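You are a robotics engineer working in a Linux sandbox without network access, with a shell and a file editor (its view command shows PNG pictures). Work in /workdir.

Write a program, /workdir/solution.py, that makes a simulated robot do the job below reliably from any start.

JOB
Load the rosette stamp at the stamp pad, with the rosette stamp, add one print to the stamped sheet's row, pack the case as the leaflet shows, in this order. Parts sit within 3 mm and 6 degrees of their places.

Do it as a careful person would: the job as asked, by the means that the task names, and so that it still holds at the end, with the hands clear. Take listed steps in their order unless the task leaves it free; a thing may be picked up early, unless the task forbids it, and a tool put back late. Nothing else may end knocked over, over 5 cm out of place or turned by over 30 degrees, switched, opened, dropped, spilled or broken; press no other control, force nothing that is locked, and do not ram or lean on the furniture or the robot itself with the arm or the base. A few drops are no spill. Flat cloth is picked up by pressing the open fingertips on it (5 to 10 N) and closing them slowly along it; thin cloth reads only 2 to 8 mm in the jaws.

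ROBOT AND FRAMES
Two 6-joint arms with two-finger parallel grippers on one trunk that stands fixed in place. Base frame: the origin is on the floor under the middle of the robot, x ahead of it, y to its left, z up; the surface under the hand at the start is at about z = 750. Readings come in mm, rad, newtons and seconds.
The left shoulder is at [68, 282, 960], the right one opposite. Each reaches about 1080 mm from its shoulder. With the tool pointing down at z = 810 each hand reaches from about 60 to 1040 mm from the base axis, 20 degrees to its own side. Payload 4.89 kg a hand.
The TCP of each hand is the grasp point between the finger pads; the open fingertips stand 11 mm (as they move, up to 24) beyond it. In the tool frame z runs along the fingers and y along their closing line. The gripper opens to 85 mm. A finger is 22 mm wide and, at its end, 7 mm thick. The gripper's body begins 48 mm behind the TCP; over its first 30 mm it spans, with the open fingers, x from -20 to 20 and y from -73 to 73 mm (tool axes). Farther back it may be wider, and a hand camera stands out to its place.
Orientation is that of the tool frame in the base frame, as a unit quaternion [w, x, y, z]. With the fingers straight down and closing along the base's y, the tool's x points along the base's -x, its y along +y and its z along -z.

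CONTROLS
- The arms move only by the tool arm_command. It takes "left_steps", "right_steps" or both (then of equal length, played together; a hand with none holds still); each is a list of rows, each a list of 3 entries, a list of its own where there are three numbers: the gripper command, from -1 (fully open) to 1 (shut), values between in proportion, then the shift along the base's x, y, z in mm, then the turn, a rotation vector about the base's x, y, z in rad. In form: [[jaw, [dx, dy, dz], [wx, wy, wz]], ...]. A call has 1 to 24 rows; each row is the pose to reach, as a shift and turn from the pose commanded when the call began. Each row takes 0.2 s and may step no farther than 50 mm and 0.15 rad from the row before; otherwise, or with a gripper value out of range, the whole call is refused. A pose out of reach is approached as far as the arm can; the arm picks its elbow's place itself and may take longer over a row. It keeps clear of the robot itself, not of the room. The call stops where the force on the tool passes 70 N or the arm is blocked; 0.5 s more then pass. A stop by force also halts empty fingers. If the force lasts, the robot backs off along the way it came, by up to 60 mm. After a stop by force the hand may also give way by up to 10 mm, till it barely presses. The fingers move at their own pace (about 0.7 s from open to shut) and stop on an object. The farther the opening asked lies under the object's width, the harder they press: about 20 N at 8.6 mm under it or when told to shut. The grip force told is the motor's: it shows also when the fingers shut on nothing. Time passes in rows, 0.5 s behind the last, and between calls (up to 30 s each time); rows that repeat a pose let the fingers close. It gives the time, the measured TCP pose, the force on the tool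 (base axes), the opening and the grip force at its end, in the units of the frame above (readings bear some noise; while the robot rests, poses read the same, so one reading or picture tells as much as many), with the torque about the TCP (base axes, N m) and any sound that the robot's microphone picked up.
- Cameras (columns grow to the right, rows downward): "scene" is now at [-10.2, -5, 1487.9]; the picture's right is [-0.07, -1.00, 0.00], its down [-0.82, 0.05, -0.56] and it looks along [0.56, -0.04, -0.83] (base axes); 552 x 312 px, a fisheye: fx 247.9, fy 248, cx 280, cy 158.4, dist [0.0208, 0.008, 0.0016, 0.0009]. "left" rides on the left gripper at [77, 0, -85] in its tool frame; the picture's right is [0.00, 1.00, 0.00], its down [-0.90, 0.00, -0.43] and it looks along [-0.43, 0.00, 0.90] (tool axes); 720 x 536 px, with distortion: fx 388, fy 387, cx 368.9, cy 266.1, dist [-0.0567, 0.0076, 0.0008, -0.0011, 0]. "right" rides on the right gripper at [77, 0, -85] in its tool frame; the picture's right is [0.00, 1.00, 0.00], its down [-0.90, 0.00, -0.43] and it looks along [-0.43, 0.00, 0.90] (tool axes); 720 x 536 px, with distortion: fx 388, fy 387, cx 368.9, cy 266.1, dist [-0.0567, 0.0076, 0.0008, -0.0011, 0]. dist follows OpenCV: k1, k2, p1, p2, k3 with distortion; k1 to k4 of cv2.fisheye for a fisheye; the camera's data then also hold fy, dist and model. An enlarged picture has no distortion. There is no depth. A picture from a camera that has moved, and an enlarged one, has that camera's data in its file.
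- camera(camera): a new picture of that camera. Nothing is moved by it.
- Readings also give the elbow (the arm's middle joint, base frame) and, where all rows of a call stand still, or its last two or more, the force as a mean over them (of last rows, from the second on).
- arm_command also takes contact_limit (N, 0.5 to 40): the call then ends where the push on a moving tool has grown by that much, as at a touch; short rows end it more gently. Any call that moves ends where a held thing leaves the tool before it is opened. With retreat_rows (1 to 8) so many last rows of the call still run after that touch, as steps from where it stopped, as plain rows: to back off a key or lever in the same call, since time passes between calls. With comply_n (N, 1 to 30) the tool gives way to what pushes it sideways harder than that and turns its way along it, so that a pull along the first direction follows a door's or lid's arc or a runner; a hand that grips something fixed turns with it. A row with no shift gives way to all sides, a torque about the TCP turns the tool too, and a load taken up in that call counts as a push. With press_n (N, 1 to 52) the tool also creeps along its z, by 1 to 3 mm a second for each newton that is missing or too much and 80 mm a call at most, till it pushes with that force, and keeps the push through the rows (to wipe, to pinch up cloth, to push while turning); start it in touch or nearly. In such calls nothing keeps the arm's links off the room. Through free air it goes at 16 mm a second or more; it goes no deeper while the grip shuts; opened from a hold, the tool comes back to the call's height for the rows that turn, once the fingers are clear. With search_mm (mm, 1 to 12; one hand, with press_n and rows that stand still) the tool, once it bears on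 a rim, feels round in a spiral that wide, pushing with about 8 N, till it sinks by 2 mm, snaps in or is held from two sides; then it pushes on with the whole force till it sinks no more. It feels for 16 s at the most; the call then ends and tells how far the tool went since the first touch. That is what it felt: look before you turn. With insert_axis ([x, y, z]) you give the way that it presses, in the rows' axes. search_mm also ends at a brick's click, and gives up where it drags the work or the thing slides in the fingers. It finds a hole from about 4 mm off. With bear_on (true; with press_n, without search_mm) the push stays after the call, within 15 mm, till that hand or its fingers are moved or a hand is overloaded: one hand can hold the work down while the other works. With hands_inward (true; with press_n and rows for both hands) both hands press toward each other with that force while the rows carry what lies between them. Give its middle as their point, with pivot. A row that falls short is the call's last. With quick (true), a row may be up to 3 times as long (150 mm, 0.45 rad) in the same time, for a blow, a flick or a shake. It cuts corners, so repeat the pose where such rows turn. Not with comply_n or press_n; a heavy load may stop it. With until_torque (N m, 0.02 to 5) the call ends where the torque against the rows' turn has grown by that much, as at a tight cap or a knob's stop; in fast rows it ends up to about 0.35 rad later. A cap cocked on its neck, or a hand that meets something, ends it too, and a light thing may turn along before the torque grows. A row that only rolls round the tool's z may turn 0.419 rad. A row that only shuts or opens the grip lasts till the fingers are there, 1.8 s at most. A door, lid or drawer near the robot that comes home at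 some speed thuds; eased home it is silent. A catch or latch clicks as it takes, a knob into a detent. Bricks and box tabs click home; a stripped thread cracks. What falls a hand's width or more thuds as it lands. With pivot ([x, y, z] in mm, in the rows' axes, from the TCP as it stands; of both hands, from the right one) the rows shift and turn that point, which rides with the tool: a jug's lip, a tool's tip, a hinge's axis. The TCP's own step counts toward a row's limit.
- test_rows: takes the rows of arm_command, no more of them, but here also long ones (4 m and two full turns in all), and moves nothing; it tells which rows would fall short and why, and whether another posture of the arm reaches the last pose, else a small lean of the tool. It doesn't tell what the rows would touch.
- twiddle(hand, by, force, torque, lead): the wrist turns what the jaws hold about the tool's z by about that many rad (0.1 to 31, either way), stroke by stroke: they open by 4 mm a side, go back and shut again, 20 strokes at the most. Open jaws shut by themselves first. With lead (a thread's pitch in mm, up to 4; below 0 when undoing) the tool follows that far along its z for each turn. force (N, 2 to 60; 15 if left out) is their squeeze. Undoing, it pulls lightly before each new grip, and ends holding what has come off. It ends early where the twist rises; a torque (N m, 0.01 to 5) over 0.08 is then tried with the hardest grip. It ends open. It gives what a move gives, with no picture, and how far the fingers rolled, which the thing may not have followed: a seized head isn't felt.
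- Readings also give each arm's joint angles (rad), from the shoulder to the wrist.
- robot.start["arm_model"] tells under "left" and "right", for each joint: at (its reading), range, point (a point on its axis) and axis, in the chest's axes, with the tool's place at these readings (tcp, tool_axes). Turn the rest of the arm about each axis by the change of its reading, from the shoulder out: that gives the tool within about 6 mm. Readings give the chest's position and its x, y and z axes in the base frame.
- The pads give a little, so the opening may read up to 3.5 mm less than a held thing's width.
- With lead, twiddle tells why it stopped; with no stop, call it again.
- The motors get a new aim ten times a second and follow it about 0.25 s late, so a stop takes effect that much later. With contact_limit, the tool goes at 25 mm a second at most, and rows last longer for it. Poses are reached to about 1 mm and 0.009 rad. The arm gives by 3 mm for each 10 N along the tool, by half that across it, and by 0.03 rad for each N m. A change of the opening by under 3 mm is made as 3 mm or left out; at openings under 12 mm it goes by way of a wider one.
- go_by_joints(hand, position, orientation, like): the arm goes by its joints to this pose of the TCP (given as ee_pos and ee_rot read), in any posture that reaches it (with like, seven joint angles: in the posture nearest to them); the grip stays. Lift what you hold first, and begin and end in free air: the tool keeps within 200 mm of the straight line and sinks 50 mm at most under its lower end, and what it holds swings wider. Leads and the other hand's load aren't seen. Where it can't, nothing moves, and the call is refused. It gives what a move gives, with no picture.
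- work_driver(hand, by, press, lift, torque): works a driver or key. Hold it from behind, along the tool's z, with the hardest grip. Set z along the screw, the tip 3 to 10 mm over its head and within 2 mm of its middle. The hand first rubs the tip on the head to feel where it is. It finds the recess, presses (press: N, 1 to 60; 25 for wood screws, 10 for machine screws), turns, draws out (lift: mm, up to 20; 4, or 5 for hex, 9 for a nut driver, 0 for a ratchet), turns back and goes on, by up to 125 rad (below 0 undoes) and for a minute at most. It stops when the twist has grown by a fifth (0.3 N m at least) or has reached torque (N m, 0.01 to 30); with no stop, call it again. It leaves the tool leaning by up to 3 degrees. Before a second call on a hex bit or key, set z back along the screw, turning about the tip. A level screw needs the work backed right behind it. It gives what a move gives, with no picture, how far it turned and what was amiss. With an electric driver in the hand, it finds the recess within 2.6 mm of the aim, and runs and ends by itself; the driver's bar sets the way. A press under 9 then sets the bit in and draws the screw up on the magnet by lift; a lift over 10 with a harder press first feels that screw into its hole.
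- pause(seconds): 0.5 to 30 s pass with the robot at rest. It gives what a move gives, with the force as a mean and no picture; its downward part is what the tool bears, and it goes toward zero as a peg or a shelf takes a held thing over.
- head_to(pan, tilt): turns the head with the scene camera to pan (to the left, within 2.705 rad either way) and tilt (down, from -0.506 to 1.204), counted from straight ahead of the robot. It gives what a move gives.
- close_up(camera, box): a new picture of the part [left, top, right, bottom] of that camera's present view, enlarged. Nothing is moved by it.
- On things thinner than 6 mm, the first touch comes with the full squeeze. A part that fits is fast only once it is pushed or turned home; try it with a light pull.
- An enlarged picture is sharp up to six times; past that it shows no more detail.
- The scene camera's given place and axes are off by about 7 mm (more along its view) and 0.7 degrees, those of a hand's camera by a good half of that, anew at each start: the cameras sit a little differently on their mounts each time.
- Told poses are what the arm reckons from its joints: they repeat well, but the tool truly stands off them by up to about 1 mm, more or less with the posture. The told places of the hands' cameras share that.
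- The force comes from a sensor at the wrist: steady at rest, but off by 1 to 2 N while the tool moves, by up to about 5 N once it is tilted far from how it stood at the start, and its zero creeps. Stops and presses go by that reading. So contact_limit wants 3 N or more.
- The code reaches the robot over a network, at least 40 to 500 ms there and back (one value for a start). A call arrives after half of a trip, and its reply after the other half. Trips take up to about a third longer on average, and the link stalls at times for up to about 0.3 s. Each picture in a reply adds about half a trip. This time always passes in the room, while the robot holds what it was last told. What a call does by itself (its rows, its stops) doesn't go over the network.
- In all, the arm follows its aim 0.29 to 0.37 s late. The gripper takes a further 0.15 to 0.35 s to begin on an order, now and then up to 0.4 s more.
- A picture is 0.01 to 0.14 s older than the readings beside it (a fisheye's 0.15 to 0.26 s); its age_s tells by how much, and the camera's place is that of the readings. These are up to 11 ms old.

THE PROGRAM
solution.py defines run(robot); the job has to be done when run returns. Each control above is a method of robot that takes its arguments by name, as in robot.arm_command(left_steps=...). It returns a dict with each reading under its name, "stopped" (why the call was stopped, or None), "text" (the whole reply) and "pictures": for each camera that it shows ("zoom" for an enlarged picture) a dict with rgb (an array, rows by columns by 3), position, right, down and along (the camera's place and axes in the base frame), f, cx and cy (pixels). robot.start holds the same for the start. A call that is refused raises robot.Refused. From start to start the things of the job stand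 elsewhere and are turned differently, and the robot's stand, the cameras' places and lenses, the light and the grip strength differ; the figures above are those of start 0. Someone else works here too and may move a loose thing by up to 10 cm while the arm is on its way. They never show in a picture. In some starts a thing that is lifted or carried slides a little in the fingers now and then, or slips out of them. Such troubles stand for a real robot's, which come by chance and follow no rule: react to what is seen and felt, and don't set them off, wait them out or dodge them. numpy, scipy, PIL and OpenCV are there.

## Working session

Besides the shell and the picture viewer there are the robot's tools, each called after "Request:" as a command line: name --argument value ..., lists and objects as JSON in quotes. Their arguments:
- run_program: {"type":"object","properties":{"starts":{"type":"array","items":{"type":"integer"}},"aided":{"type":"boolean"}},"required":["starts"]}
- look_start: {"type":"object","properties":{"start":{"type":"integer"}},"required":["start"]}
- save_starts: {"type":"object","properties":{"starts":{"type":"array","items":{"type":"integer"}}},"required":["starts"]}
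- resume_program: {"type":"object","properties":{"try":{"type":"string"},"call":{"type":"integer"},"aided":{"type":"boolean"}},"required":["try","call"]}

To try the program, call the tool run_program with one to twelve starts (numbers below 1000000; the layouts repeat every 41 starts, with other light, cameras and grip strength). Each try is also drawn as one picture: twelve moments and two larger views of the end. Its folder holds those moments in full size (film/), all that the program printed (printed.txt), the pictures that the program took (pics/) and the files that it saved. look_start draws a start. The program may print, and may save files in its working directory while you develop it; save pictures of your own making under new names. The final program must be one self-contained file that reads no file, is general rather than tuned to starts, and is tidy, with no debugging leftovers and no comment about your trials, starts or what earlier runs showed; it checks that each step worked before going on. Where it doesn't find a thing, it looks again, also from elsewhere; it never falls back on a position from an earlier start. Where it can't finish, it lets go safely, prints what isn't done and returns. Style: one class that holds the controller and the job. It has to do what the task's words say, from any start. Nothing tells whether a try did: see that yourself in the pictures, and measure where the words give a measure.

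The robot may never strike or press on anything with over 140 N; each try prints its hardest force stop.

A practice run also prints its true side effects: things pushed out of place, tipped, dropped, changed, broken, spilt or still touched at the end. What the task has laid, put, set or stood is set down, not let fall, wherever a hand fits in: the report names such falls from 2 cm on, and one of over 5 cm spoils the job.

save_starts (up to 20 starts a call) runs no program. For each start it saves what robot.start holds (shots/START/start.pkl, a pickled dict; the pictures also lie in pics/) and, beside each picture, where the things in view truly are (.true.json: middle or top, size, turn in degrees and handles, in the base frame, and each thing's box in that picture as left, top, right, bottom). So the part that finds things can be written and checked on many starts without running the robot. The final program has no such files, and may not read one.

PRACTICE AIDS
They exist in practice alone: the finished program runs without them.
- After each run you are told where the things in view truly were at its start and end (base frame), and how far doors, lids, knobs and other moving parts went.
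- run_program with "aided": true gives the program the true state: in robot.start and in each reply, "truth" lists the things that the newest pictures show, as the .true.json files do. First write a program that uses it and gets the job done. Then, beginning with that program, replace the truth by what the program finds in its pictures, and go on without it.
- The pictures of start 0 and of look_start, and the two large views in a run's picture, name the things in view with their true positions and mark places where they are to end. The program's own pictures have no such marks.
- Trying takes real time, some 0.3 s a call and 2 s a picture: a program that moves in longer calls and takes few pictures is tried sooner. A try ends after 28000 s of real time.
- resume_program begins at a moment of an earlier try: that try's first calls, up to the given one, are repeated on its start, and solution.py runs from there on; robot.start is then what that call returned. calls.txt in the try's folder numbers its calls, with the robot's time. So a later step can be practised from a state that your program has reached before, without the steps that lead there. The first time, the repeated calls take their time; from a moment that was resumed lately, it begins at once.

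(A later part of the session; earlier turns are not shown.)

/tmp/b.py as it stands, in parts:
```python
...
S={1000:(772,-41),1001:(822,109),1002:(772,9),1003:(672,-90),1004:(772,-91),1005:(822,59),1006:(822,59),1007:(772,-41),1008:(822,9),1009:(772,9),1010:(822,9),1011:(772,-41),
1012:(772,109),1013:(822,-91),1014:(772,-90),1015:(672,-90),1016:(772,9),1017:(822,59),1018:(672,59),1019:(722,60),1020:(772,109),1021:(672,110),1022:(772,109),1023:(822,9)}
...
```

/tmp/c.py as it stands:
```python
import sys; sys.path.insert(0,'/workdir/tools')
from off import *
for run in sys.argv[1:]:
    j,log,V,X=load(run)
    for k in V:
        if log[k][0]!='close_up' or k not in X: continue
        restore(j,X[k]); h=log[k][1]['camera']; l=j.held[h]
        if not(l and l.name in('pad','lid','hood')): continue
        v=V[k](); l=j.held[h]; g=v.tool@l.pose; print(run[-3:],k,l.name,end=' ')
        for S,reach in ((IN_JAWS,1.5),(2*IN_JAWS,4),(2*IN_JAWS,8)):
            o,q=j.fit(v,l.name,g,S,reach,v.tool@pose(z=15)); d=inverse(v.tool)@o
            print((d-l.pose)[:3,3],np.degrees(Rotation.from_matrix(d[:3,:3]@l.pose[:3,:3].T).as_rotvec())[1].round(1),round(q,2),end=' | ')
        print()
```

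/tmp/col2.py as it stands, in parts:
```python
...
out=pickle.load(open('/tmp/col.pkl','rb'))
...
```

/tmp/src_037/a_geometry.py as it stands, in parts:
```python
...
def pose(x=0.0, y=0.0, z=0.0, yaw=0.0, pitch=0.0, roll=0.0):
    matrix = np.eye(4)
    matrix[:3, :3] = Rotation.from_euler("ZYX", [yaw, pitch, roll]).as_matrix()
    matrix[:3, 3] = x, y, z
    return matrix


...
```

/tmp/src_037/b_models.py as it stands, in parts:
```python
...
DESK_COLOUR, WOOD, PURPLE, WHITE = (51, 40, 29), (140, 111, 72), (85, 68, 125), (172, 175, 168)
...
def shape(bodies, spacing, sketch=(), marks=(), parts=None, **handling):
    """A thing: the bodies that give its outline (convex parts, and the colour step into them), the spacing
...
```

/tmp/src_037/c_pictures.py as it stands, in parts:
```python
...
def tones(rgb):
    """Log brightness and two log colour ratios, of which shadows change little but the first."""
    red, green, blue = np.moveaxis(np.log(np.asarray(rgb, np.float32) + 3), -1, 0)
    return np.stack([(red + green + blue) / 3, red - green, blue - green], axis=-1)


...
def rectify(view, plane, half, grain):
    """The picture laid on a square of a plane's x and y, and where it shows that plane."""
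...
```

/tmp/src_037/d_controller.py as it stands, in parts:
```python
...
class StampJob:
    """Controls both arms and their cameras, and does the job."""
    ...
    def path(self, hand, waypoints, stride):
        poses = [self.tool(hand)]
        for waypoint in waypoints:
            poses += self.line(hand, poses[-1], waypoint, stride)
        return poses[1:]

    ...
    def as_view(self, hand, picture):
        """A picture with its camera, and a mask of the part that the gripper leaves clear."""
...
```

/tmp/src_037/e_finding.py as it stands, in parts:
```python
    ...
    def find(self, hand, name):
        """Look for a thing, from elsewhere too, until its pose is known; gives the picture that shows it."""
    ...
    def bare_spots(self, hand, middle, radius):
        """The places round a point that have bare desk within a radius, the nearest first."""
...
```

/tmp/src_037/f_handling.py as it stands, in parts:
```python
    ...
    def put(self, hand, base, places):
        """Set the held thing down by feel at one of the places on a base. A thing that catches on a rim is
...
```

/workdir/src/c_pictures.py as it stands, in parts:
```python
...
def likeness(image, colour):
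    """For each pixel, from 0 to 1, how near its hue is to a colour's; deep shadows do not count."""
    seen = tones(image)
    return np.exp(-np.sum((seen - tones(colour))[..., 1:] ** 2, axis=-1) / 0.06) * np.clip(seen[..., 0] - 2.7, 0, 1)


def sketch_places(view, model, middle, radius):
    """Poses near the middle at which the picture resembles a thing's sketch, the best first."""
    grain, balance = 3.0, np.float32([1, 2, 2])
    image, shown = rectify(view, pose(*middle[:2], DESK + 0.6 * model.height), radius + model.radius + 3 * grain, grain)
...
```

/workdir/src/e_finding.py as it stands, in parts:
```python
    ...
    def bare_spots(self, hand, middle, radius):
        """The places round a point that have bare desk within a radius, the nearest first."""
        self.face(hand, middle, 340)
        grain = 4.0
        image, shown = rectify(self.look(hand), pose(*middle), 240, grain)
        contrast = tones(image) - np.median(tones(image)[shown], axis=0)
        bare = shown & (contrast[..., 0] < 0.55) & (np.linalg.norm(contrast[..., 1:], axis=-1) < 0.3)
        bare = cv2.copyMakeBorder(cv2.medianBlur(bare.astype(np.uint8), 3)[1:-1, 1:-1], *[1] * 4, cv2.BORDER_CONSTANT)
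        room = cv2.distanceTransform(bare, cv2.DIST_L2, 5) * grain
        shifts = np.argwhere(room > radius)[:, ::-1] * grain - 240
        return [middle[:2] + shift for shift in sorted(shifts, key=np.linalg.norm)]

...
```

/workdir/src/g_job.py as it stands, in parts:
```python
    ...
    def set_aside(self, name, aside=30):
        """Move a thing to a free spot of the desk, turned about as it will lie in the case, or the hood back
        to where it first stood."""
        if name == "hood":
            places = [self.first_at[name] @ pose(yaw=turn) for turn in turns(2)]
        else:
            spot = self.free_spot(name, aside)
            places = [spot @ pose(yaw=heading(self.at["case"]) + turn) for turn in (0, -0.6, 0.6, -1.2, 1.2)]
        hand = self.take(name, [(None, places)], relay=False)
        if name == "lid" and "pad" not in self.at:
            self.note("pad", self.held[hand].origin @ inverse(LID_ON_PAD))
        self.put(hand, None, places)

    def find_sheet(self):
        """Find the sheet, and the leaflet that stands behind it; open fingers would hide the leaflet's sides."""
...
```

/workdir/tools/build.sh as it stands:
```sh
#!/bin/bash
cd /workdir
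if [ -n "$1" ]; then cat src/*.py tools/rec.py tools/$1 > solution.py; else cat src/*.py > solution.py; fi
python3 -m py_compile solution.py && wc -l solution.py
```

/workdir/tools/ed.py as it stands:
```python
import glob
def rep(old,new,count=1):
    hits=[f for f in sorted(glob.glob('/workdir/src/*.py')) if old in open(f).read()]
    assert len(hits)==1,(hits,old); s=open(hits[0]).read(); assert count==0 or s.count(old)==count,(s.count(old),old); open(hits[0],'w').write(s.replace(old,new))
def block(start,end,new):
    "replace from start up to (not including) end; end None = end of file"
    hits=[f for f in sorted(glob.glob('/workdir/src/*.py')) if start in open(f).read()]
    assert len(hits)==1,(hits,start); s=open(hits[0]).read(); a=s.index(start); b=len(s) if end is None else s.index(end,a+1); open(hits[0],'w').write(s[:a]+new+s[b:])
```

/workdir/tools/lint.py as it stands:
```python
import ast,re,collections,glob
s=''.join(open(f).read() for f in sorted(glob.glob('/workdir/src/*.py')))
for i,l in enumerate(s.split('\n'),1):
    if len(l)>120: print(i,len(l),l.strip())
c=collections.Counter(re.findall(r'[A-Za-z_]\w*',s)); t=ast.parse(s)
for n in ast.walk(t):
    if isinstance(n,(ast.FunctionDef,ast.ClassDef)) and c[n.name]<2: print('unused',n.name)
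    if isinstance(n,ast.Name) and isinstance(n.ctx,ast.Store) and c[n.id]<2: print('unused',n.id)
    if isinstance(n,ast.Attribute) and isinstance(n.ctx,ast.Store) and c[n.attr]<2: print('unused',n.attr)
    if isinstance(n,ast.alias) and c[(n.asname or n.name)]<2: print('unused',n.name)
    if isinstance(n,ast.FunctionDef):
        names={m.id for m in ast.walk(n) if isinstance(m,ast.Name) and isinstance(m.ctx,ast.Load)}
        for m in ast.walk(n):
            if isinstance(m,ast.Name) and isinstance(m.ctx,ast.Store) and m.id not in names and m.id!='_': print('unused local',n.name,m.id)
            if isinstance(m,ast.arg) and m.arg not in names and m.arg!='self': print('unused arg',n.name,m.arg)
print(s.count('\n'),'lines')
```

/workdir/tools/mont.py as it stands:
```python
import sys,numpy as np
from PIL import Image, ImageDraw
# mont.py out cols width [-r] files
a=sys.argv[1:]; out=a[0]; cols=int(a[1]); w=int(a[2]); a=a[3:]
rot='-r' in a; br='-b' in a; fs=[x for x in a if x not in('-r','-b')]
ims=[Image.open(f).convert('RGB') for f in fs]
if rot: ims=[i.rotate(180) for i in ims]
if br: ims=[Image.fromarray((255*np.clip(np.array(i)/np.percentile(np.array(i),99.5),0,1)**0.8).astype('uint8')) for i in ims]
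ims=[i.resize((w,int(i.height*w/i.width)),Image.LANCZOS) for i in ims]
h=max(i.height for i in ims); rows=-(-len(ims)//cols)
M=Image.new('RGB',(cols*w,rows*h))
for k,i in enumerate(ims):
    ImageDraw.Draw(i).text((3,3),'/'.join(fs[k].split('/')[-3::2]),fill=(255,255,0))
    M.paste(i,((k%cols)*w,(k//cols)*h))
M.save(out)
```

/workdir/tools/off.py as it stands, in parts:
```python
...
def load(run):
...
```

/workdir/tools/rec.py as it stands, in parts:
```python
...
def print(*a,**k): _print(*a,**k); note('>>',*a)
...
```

View /tmp/m.png

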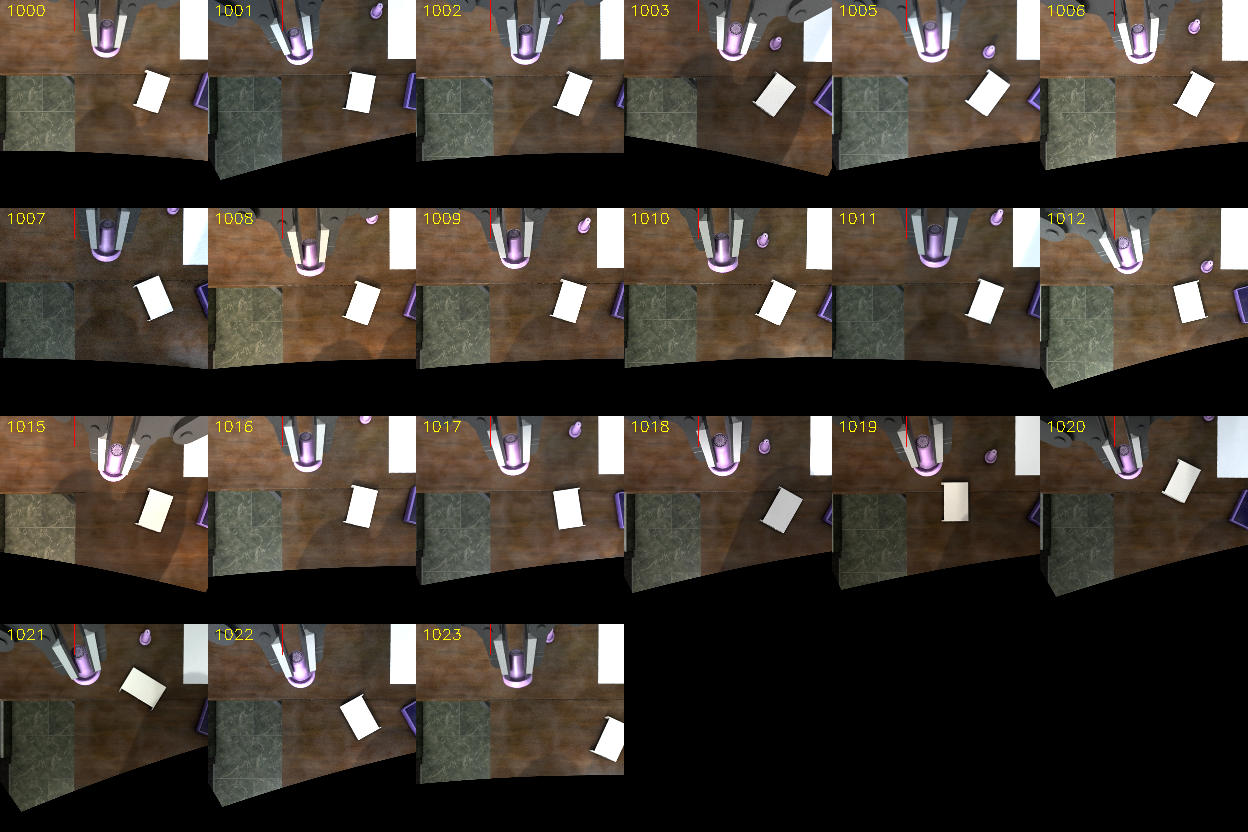

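```bash
cd /workdir && cat >> /tmp/b.py <<'EOF'
EOF
sed -e 's/^    o=np.clip(o\*1.9.*/    t=np.log(cv2.GaussianBlur(o,(0,0),0.7)[...,::-1].astype("f4")+3); T=np.dstack([t.mean(2),t[...,0]-t[...,1],t[...,2]-t[...,1]]); ok=cv2.erode((o.sum(2)>0).astype("u1"),np.ones((7,7)))>0; X=gx-sx; Y=gy-sy; fl=ok\&(X<-215)\&(Y>385)\&(Y<520); dk=ok\&(Y<365)\&(Y>270)\&(X<-180)|ok\&(X<-310)\&(Y<365)\&(Y>100); m=np.median(T[ok],0); D=T-m; pc=lambda v:np.percentile(v,[2,50,98]).round(2); print(s,"floor rg",pc(D[fl][:,1]),"n",pc(np.linalg.norm(D[fl][:,1:],axis=1)),"desk rg",pc(D[dk][:,1]),"n",pc(np.linalg.norm(D[dk][:,1:],axis=1)))/' /tmp/b.py > /tmp/c.py; python3 /tmp/c.py
```

```text
1000 floor rg [-0.27 -0.24 -0.22] n [0.23 0.25 0.28] desk rg [-0.05  0.02  0.09] n [0.01 0.05 0.21]
1001 floor rg [-0.28 -0.24 -0.21] n [0.23 0.25 0.29] desk rg [-0.03  0.06  0.13] n [0.02 0.1  0.3 ]
1002 floor rg [-0.27 -0.24 -0.21] n [0.22 0.25 0.27] desk rg [-0.04  0.03  0.1 ] n [0.01 0.06 0.26]
1003 floor rg [-0.27 -0.24 -0.22] n [0.22 0.25 0.27] desk rg [-0.07  0.03  0.14] n [0.01 0.07 0.24]
1004 none
1005 floor rg [-0.27 -0.24 -0.21] n [0.23 0.25 0.28] desk rg [-0.03  0.05  0.11] n [0.01 0.08 0.26]
1006 floor rg [-0.26 -0.23 -0.2 ] n [0.22 0.24 0.27] desk rg [-0.03  0.05  0.12] n [0.01 0.1  0.27]
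1007 floor rg [-0.3  -0.25 -0.21] n [0.23 0.27 0.31] desk rg [-0.08  0.02  0.11] n [0.01 0.06 0.25]
1008 floor rg [-0.26 -0.23 -0.21] n [0.22 0.24 0.27] desk rg [-0.03  0.05  0.14] n [0.01 0.09 0.29]
1009 floor rg [-0.28 -0.25 -0.22] n [0.23 0.26 0.29] desk rg [-0.04  0.03  0.1 ] n [0.01 0.07 0.28]
1010 floor rg [-0.28 -0.24 -0.22] n [0.23 0.26 0.29] desk rg [-0.05  0.03  0.1 ] n [0.01 0.07 0.28]
1011 floor rg [-0.29 -0.25 -0.22] n [0.23 0.27 0.3 ] desk rg [-0.06  0.02  0.1 ] n [0.01 0.06 0.24]
1012 floor rg [-0.24 -0.21 -0.19] n [0.2  0.22 0.25] desk rg [-0.01  0.06  0.13] n [0.02 0.11 0.29]
1013 none
1014 none
1015 floor rg [-0.25 -0.22 -0.2 ] n [0.21 0.23 0.26] desk rg [-0.06  0.03  0.14] n [0.01 0.07 0.23]
1016 floor rg [-0.28 -0.25 -0.23] n [0.24 0.27 0.29] desk rg [-0.04  0.03  0.1 ] n [0.01 0.06 0.24]
1017 floor rg [-0.28 -0.25 -0.22] n [0.24 0.26 0.29] desk rg [-0.04  0.04  0.1 ] n [0.01 0.08 0.28]
1018 floor rg [-0.27 -0.23 -0.2 ] n [0.21 0.24 0.27] desk rg [-0.03  0.05  0.12] n [0.01 0.08 0.32]
1019 floor rg [-0.3  -0.27 -0.22] n [0.24 0.28 0.31] desk rg [-0.2   0.05  0.13] n [0.01 0.09 0.37]
1020 floor rg [-0.28 -0.24 -0.21] n [0.22 0.25 0.29] desk rg [-0.02  0.06  0.14] n [0.02 0.11 0.37]
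1021 floor rg [-0.27 -0.23 -0.2 ] n [0.21 0.23 0.27] desk rg [-0.02  0.07  0.15] n [0.02 0.11 0.39]
1022 floor rg [-0.27 -0.24 -0.2 ] n [0.22 0.25 0.28] desk rg [-0.02  0.05  0.12] n [0.01 0.09 0.31]
1023 floor rg [-0.29 -0.25 -0.22] n [0.24 0.26 0.3 ] desk rg [-0.07  0.03  0.11] n [0.01 0.07 0.29]
```

```bash
cd /workdir && cat > /tmp/d.py <<'EOF'
import glob,json,numpy as np,os,cv2,sys
sys.path.insert(0,'/workdir'); import solution as So
from types import SimpleNamespace as NS
exec(open('/tmp/b.py').read().split('ims=[]')[0])
def pic(f):
    c=json.load(open(f)); c={k:(np.array(v) if isinstance(v,list) else v) for k,v in c.items()}; c['rgb']=cv2.imread(f[:-5]+'.png')[...,::-1]; return c
def toolof(c):
    A=np.array([c['right'],c['down'],c['along']]).T; M=np.array([[0,1,0],[-.9,0,-.43],[-.43,0,.9]]).T
    R=So.Rotation.from_matrix(A@np.linalg.inv(M)); q=R.as_quat(); return c['position']-R.as_matrix()@So.CAMERA_PLACE,[q[3],*q[:3]]
def job(d):
    st={'pictures':{}}
    for h in So.SIDE:
        c=pic(d+f'/pics/000_{h}.json'); st['pictures'][h]=c; st[h+'_ee_pos'],st[h+'_ee_rot']=toolof(c); st[h+'_opening']=85
    return So.StampJob(NS(start=st))
def view(j,f,op):
    c=pic(f); j.state['left_ee_pos'],j.state['left_ee_rot']=toolof(c); j.state['left_opening']=op; return j.as_view('left',c)
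def spotpics():
  for d in sorted(glob.glob('runs/03[57]_start1*')):
    s=int(d[-4:]); sx,sy=S[s]
    for f in sorted(glob.glob(d+'/pics/*_left.json')):
        c=json.load(open(f)); p=np.array(c['position'])
        if 1060<p[2]<1100 and p[1]-sy>200 and int(os.path.basename(f)[:3])>100: yield s,sx,sy,d,f; break
if __name__=='__main__':
  for s,sx,sy,d,f in spotpics():
    j=job(d); v=view(j,f,13); im,sh=So.rectify(v,So.pose(sx-235,sy+300,750),240,4.0); T=So.tones(im)
    X,Y=np.meshgrid(np.arange(-240,241,4)-235,np.arange(-240,241,4)+300)
    fl=sh&(X<-215)&(Y>385)&(Y<520); dk=sh&((Y<365)&(Y>270)&(X<-180)|(X<-330)&(Y<365)&(Y>100)); pc=lambda v:np.percentile(v,[1,50,99]).round(2)
    print(s,'floor',pc(T[fl][:,1]),'desk',pc(T[dk][:,1]),'bg',pc(T[dk][:,2]))
  print(So.tones(So.DESK_COLOUR))
EOF
python3 /tmp/d.py
```

```text
1000 floor [-0.08 -0.06 -0.04] desk [0.13 0.19 0.27] bg [-0.42 -0.22 -0.1 ]
1001 floor [-0.1  -0.07 -0.04] desk [0.14 0.22 0.3 ] bg [-0.48 -0.25 -0.14]
1002 floor [-0.08 -0.05 -0.02] desk [0.15 0.22 0.29] bg [-0.47 -0.24 -0.15]
1003 floor [-0.06 -0.04 -0.01] desk [0.13 0.22 0.35] bg [-0.42 -0.23 -0.11]
1005 floor [-0.07 -0.05 -0.02] desk [0.15 0.24 0.3 ] bg [-0.45 -0.24 -0.15]
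1006 floor [-0.06 -0.04 -0.01] desk [0.16 0.24 0.31] bg [-0.48 -0.27 -0.17]
1007 floor [-0.1  -0.06 -0.02] desk [0.1  0.21 0.3 ] bg [-0.44 -0.21 -0.05]
1008 floor [-0.06 -0.03 -0.01] desk [0.16 0.24 0.34] bg [-0.51 -0.28 -0.17]
1009 floor [-0.08 -0.05 -0.02] desk [0.15 0.23 0.3 ] bg [-0.49 -0.25 -0.17]
1010 floor [-0.1  -0.07 -0.04] desk [0.1  0.2  0.27] bg [-0.48 -0.24 -0.08]
1011 floor [-0.09 -0.06 -0.03] desk [0.12 0.21 0.29] bg [-0.44 -0.22 -0.06]
1012 floor [-0.08 -0.05 -0.02] desk [0.15 0.23 0.29] bg [-0.47 -0.25 -0.16]
1015 floor [-0.02 -0.    0.02] desk [0.16 0.25 0.36] bg [-0.45 -0.27 -0.17]
1016 floor [-0.09 -0.07 -0.04] desk [0.13 0.21 0.28] bg [-0.44 -0.22 -0.12]
1017 floor [-0.09 -0.07 -0.04] desk [0.14 0.22 0.29] bg [-0.46 -0.24 -0.1 ]
1018 floor [-0.05 -0.02  0.  ] desk [0.18 0.25 0.33] bg [-0.53 -0.27 -0.17]
1019 floor [-0.08 -0.05 -0.03] desk [0.   0.25 0.33] bg [-0.62 -0.3  -0.  ]
1020 floor [-0.09 -0.05 -0.03] desk [0.16 0.25 0.33] bg [-0.56 -0.29 -0.18]
1021 floor [-0.05 -0.02  0.01] desk [0.18 0.27 0.35] bg [-0.61 -0.31 -0.2 ]
1022 floor [-0.07 -0.04 -0.01] desk [0.17 0.25 0.32] bg [-0.52 -0.27 -0.18]
1023 floor [-0.09 -0.06 -0.03] desk [0.12 0.22 0.3 ] bg [-0.49 -0.25 -0.08]
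[ 3.7386398   0.22778392 -0.29546428]
```

```bash
cd /workdir/tools && cat > /tmp/e.py <<'EOF'
from ed import *
rep('''        """The places round a point that have bare desk within a radius, the nearest first."""
''','''        """The places round a point that have bare desk within a radius, the nearest first. The floor beyond
        the desk's edge is as dark as the desk, but not brown."""
''')
rep('''        contrast = tones(image) - np.median(tones(image)[shown], axis=0)
        bare = shown & (contrast[..., 0] < 0.55) & (np.linalg.norm(contrast[..., 1:], axis=-1) < 0.3)
''','''        seen = tones(image)
        brown = shown & (seen[..., 1] > tones(DESK_COLOUR)[1] - 0.16)
        if not brown.any():
            return []
        contrast = seen - np.median(seen[brown], axis=0)
        bare = brown & (contrast[..., 0] < 0.55) & (np.linalg.norm(contrast[..., 1:], axis=-1) < 0.3)
''')
rep('''        self.put(hand, None, places)
''','''        self.put(hand, None, places)
        self.find(hand, name)
''')
EOF
PYTHONPATH=. python3 /tmp/e.py; cd ..; tools/build.sh; cat > /tmp/f.py <<'EOF'
import sys; sys.path.insert(0,'/tmp')
from d import *
# every picture that bare_spots took, with the chosen spot relative to the sheet
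for d in sorted(glob.glob('runs/03[57]_start1*')):
    s=int(d[-4:]); sx,sy=S[s]; j=job(d); out=[]
    for f in sorted(glob.glob(d+'/pics/*_left.json')):
        c=pic(f); p=c['position']
        if not 1060<p[2]<1100 or int(os.path.basename(f)[:3])<45: continue
        tp,q=toolof(c); R=So.Rotation.from_quat([*q[1:],q[0]]).as_matrix(); m=p+R@So.SIGHT*340
        if abs(m[0]-sx+235)>25: continue
        aside=m[1]-sy; ros=aside>260; v=view(j,f,13 if ros else 85); j.face=lambda *a:None; j.look=lambda h:v
        sp=j.bare_spots('left',np.r_[m[:2],750],60 if ros else 78); A=np.array(sp)-[sx,sy] if sp else None
        out.append(f'{aside:.0f}: n{len(sp)}'+(f' {A[0].round()} off{((A[:,0]<-160)&(A[:,1]>325)).sum()}' if sp else ''))
    print(s,' | '.join(out))
EOF
python3 /tmp/f.py
```

```text
1482 solution.py
1000 182: n1912 [-235.  182.] off0 | 32: n507 [-236.   32.] off0 | 303: n365 [-233.  303.] off0
1001 183: n2127 [-233.  183.] off0 | 34: n740 [-236.   34.] off0 | 302: n330 [-234.  302.] off0
1002 181: n2051 [-235.  181.] off0 | 31: n643 [-234.   31.] off0 | 301: n294 [-237.  301.] off0
1003 183: n2155 [-236.  183.] off0 | 33: n1149 [-236.   33.] off0 | 304: n574 [-232.  304.] off0
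1004 181: n1919 [-234.  181.] off0 | 31: n572 [-236.   31.] off0
1005 181: n1631 [-235.  181.] off0 | 30: n1003 [-235.   30.] off0 | 300: n237 [-233.  300.] off0
1006 180: n1966 [-234.  180.] off0 | 31: n1208 [-237.   31.] off0 | 31: n251 [-298.  -89.] off0 | 300: n237 [-233.  300.] off0
1007 184: n1878 [-236.  184.] off0 | 33: n407 [-235.   33.] off0 | 301: n535 [-233.  301.] off0
1008 183: n2117 [-234.  183.] off0 | 32: n1057 [-234.   32.] off0 | 301: n304 [-234.  301.] off0
1009 184: n2141 [-235.  184.] off0 | 33: n551 [-238.   33.] off0 | 303: n324 [-234.  303.] off0
1010 186: n1719 [-233.  186.] off0 | 34: n622 [-236.   34.] off0 | 307: n256 [-231.  307.] off0
1011 182: n2026 [-235.  182.] off0 | 32: n582 [-235.   32.] off0 | 302: n409 [-234.  302.] off0
1012 184: n1637 [-232.  184.] off0 | 36: n824 [-235.   36.] off0 | 304: n309 [-231.  304.] off0
1013 181: n2278 [-234.  181.] off0 | 30: n1312 [-234.   30.] off0
1014 185: n2076 [-234.  185.] off0 | 35: n637 [-235.   35.] off0
1015 182: n2039 [-232.  182.] off0 | 33: n1047 [-233.   33.] off0 | 33: n1040 [-233.   33.] off0 | 301: n586 [-232.  301.] off0
1016 181: n2279 [-234.  181.] off0 | 32: n1160 [-234.   32.] off0 | 32: n1162 [-234.   32.] off0 | 301: n334 [-232.  301.] off0
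1017 182: n2060 [-233.  182.] off0 | 34: n749 [-234.   34.] off0 | 302: n340 [-231.  302.] off0
1018 181: n1937 [-235.  181.] off0 | 32: n1177 [-234.   32.] off0 | 31: n391 [-290.  -73.] off0 | 32: n392 [-291.  -72.] off0 | 302: n35 [-210.  298.] off0
1019 180: n1881 [-234.  180.] off0 | 29: n1280 [-234.   29.] off0 | 298: n242 [-261.  162.] off0
1020 181: n1116 [-165.  197.] off0 | 31: n1165 [-235.   31.] off0 | 301: n144 [-276.  237.] off0
1021 184: n2008 [-233.  184.] off0 | 35: n1082 [-235.   35.] off0 | 303: n116 [-252.  227.] off0
1022 184: n2257 [-233.  184.] off0 | 34: n1015 [-234.   34.] off0 | 303: n428 [-233.  303.] off0
1023 183: n2030 [-235.  183.] off0 | 181: n393 [-274.  105.] off0 | 32: n241 [-227.  -36.] off0 | 302: n1353 [-233.  302.] off0
```

```bash
cd /workdir && python3 tools/fprints.py '037*' >/dev/null; cp /tmp/m.png /tmp/p.png; L=""; for s in 1012 1018 1020; do L="$L $(ls runs/037_start$s/pics/*_right.png runs/037_start$s/pics/*_left.png | sort | tail -1)"; done; python3 tools/mont.py /tmp/n.png 3 420 $L; python3 -c "
import cv2,numpy as np
a=cv2.imread('/tmp/p.png');b=cv2.imread('/tmp/n.png');w=min(a.shape[1],b.shape[1]);cv2.imwrite('/tmp/m.png',np.vstack([a[:,:w],b[:,:w]]))"
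```

```text
(no output)
```

View /tmp/m.png

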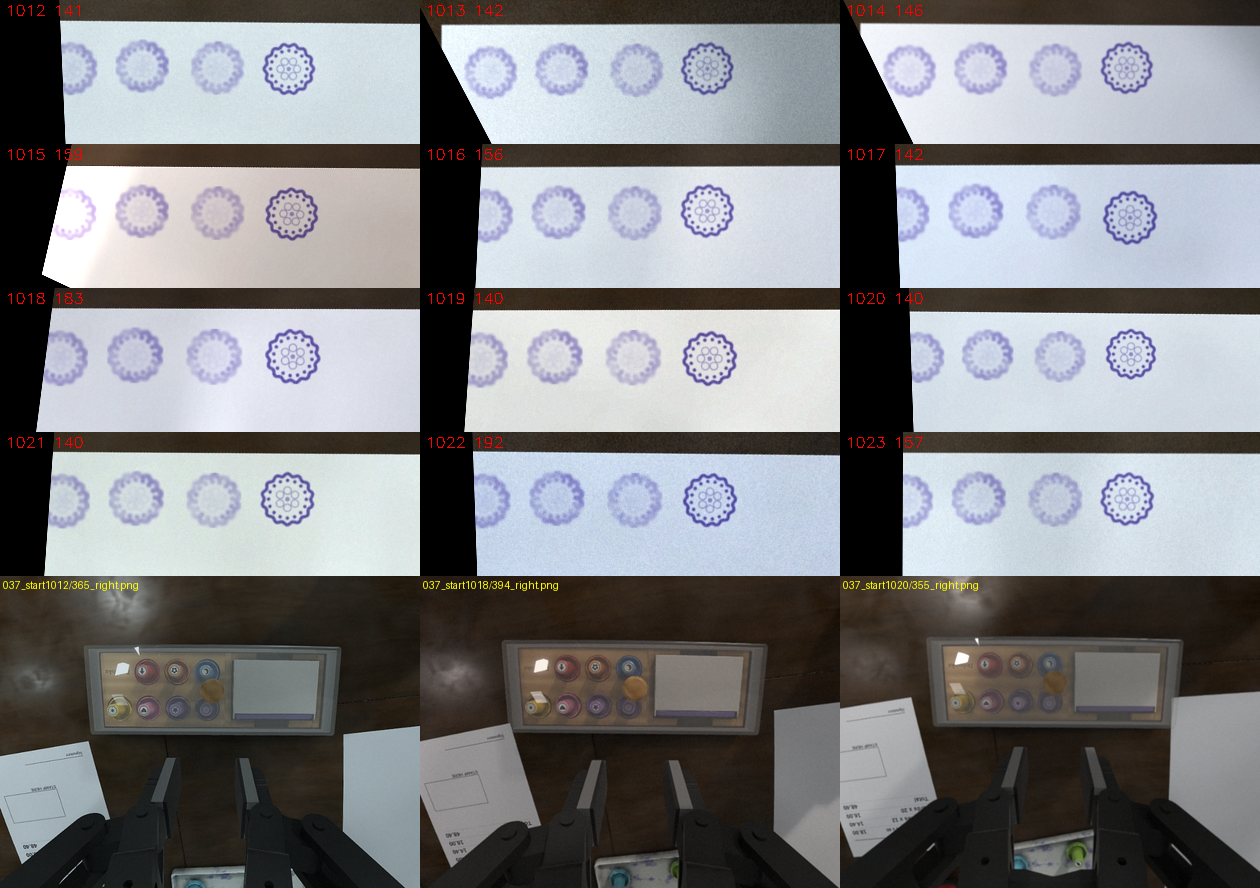

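```bash
cd /workdir && python3 tools/lint.py && tools/build.sh && rm -rf /tmp/src_038 && cp -r src /tmp/src_038
```

```text
unused __init__
1482 lines
1482 solution.py
```

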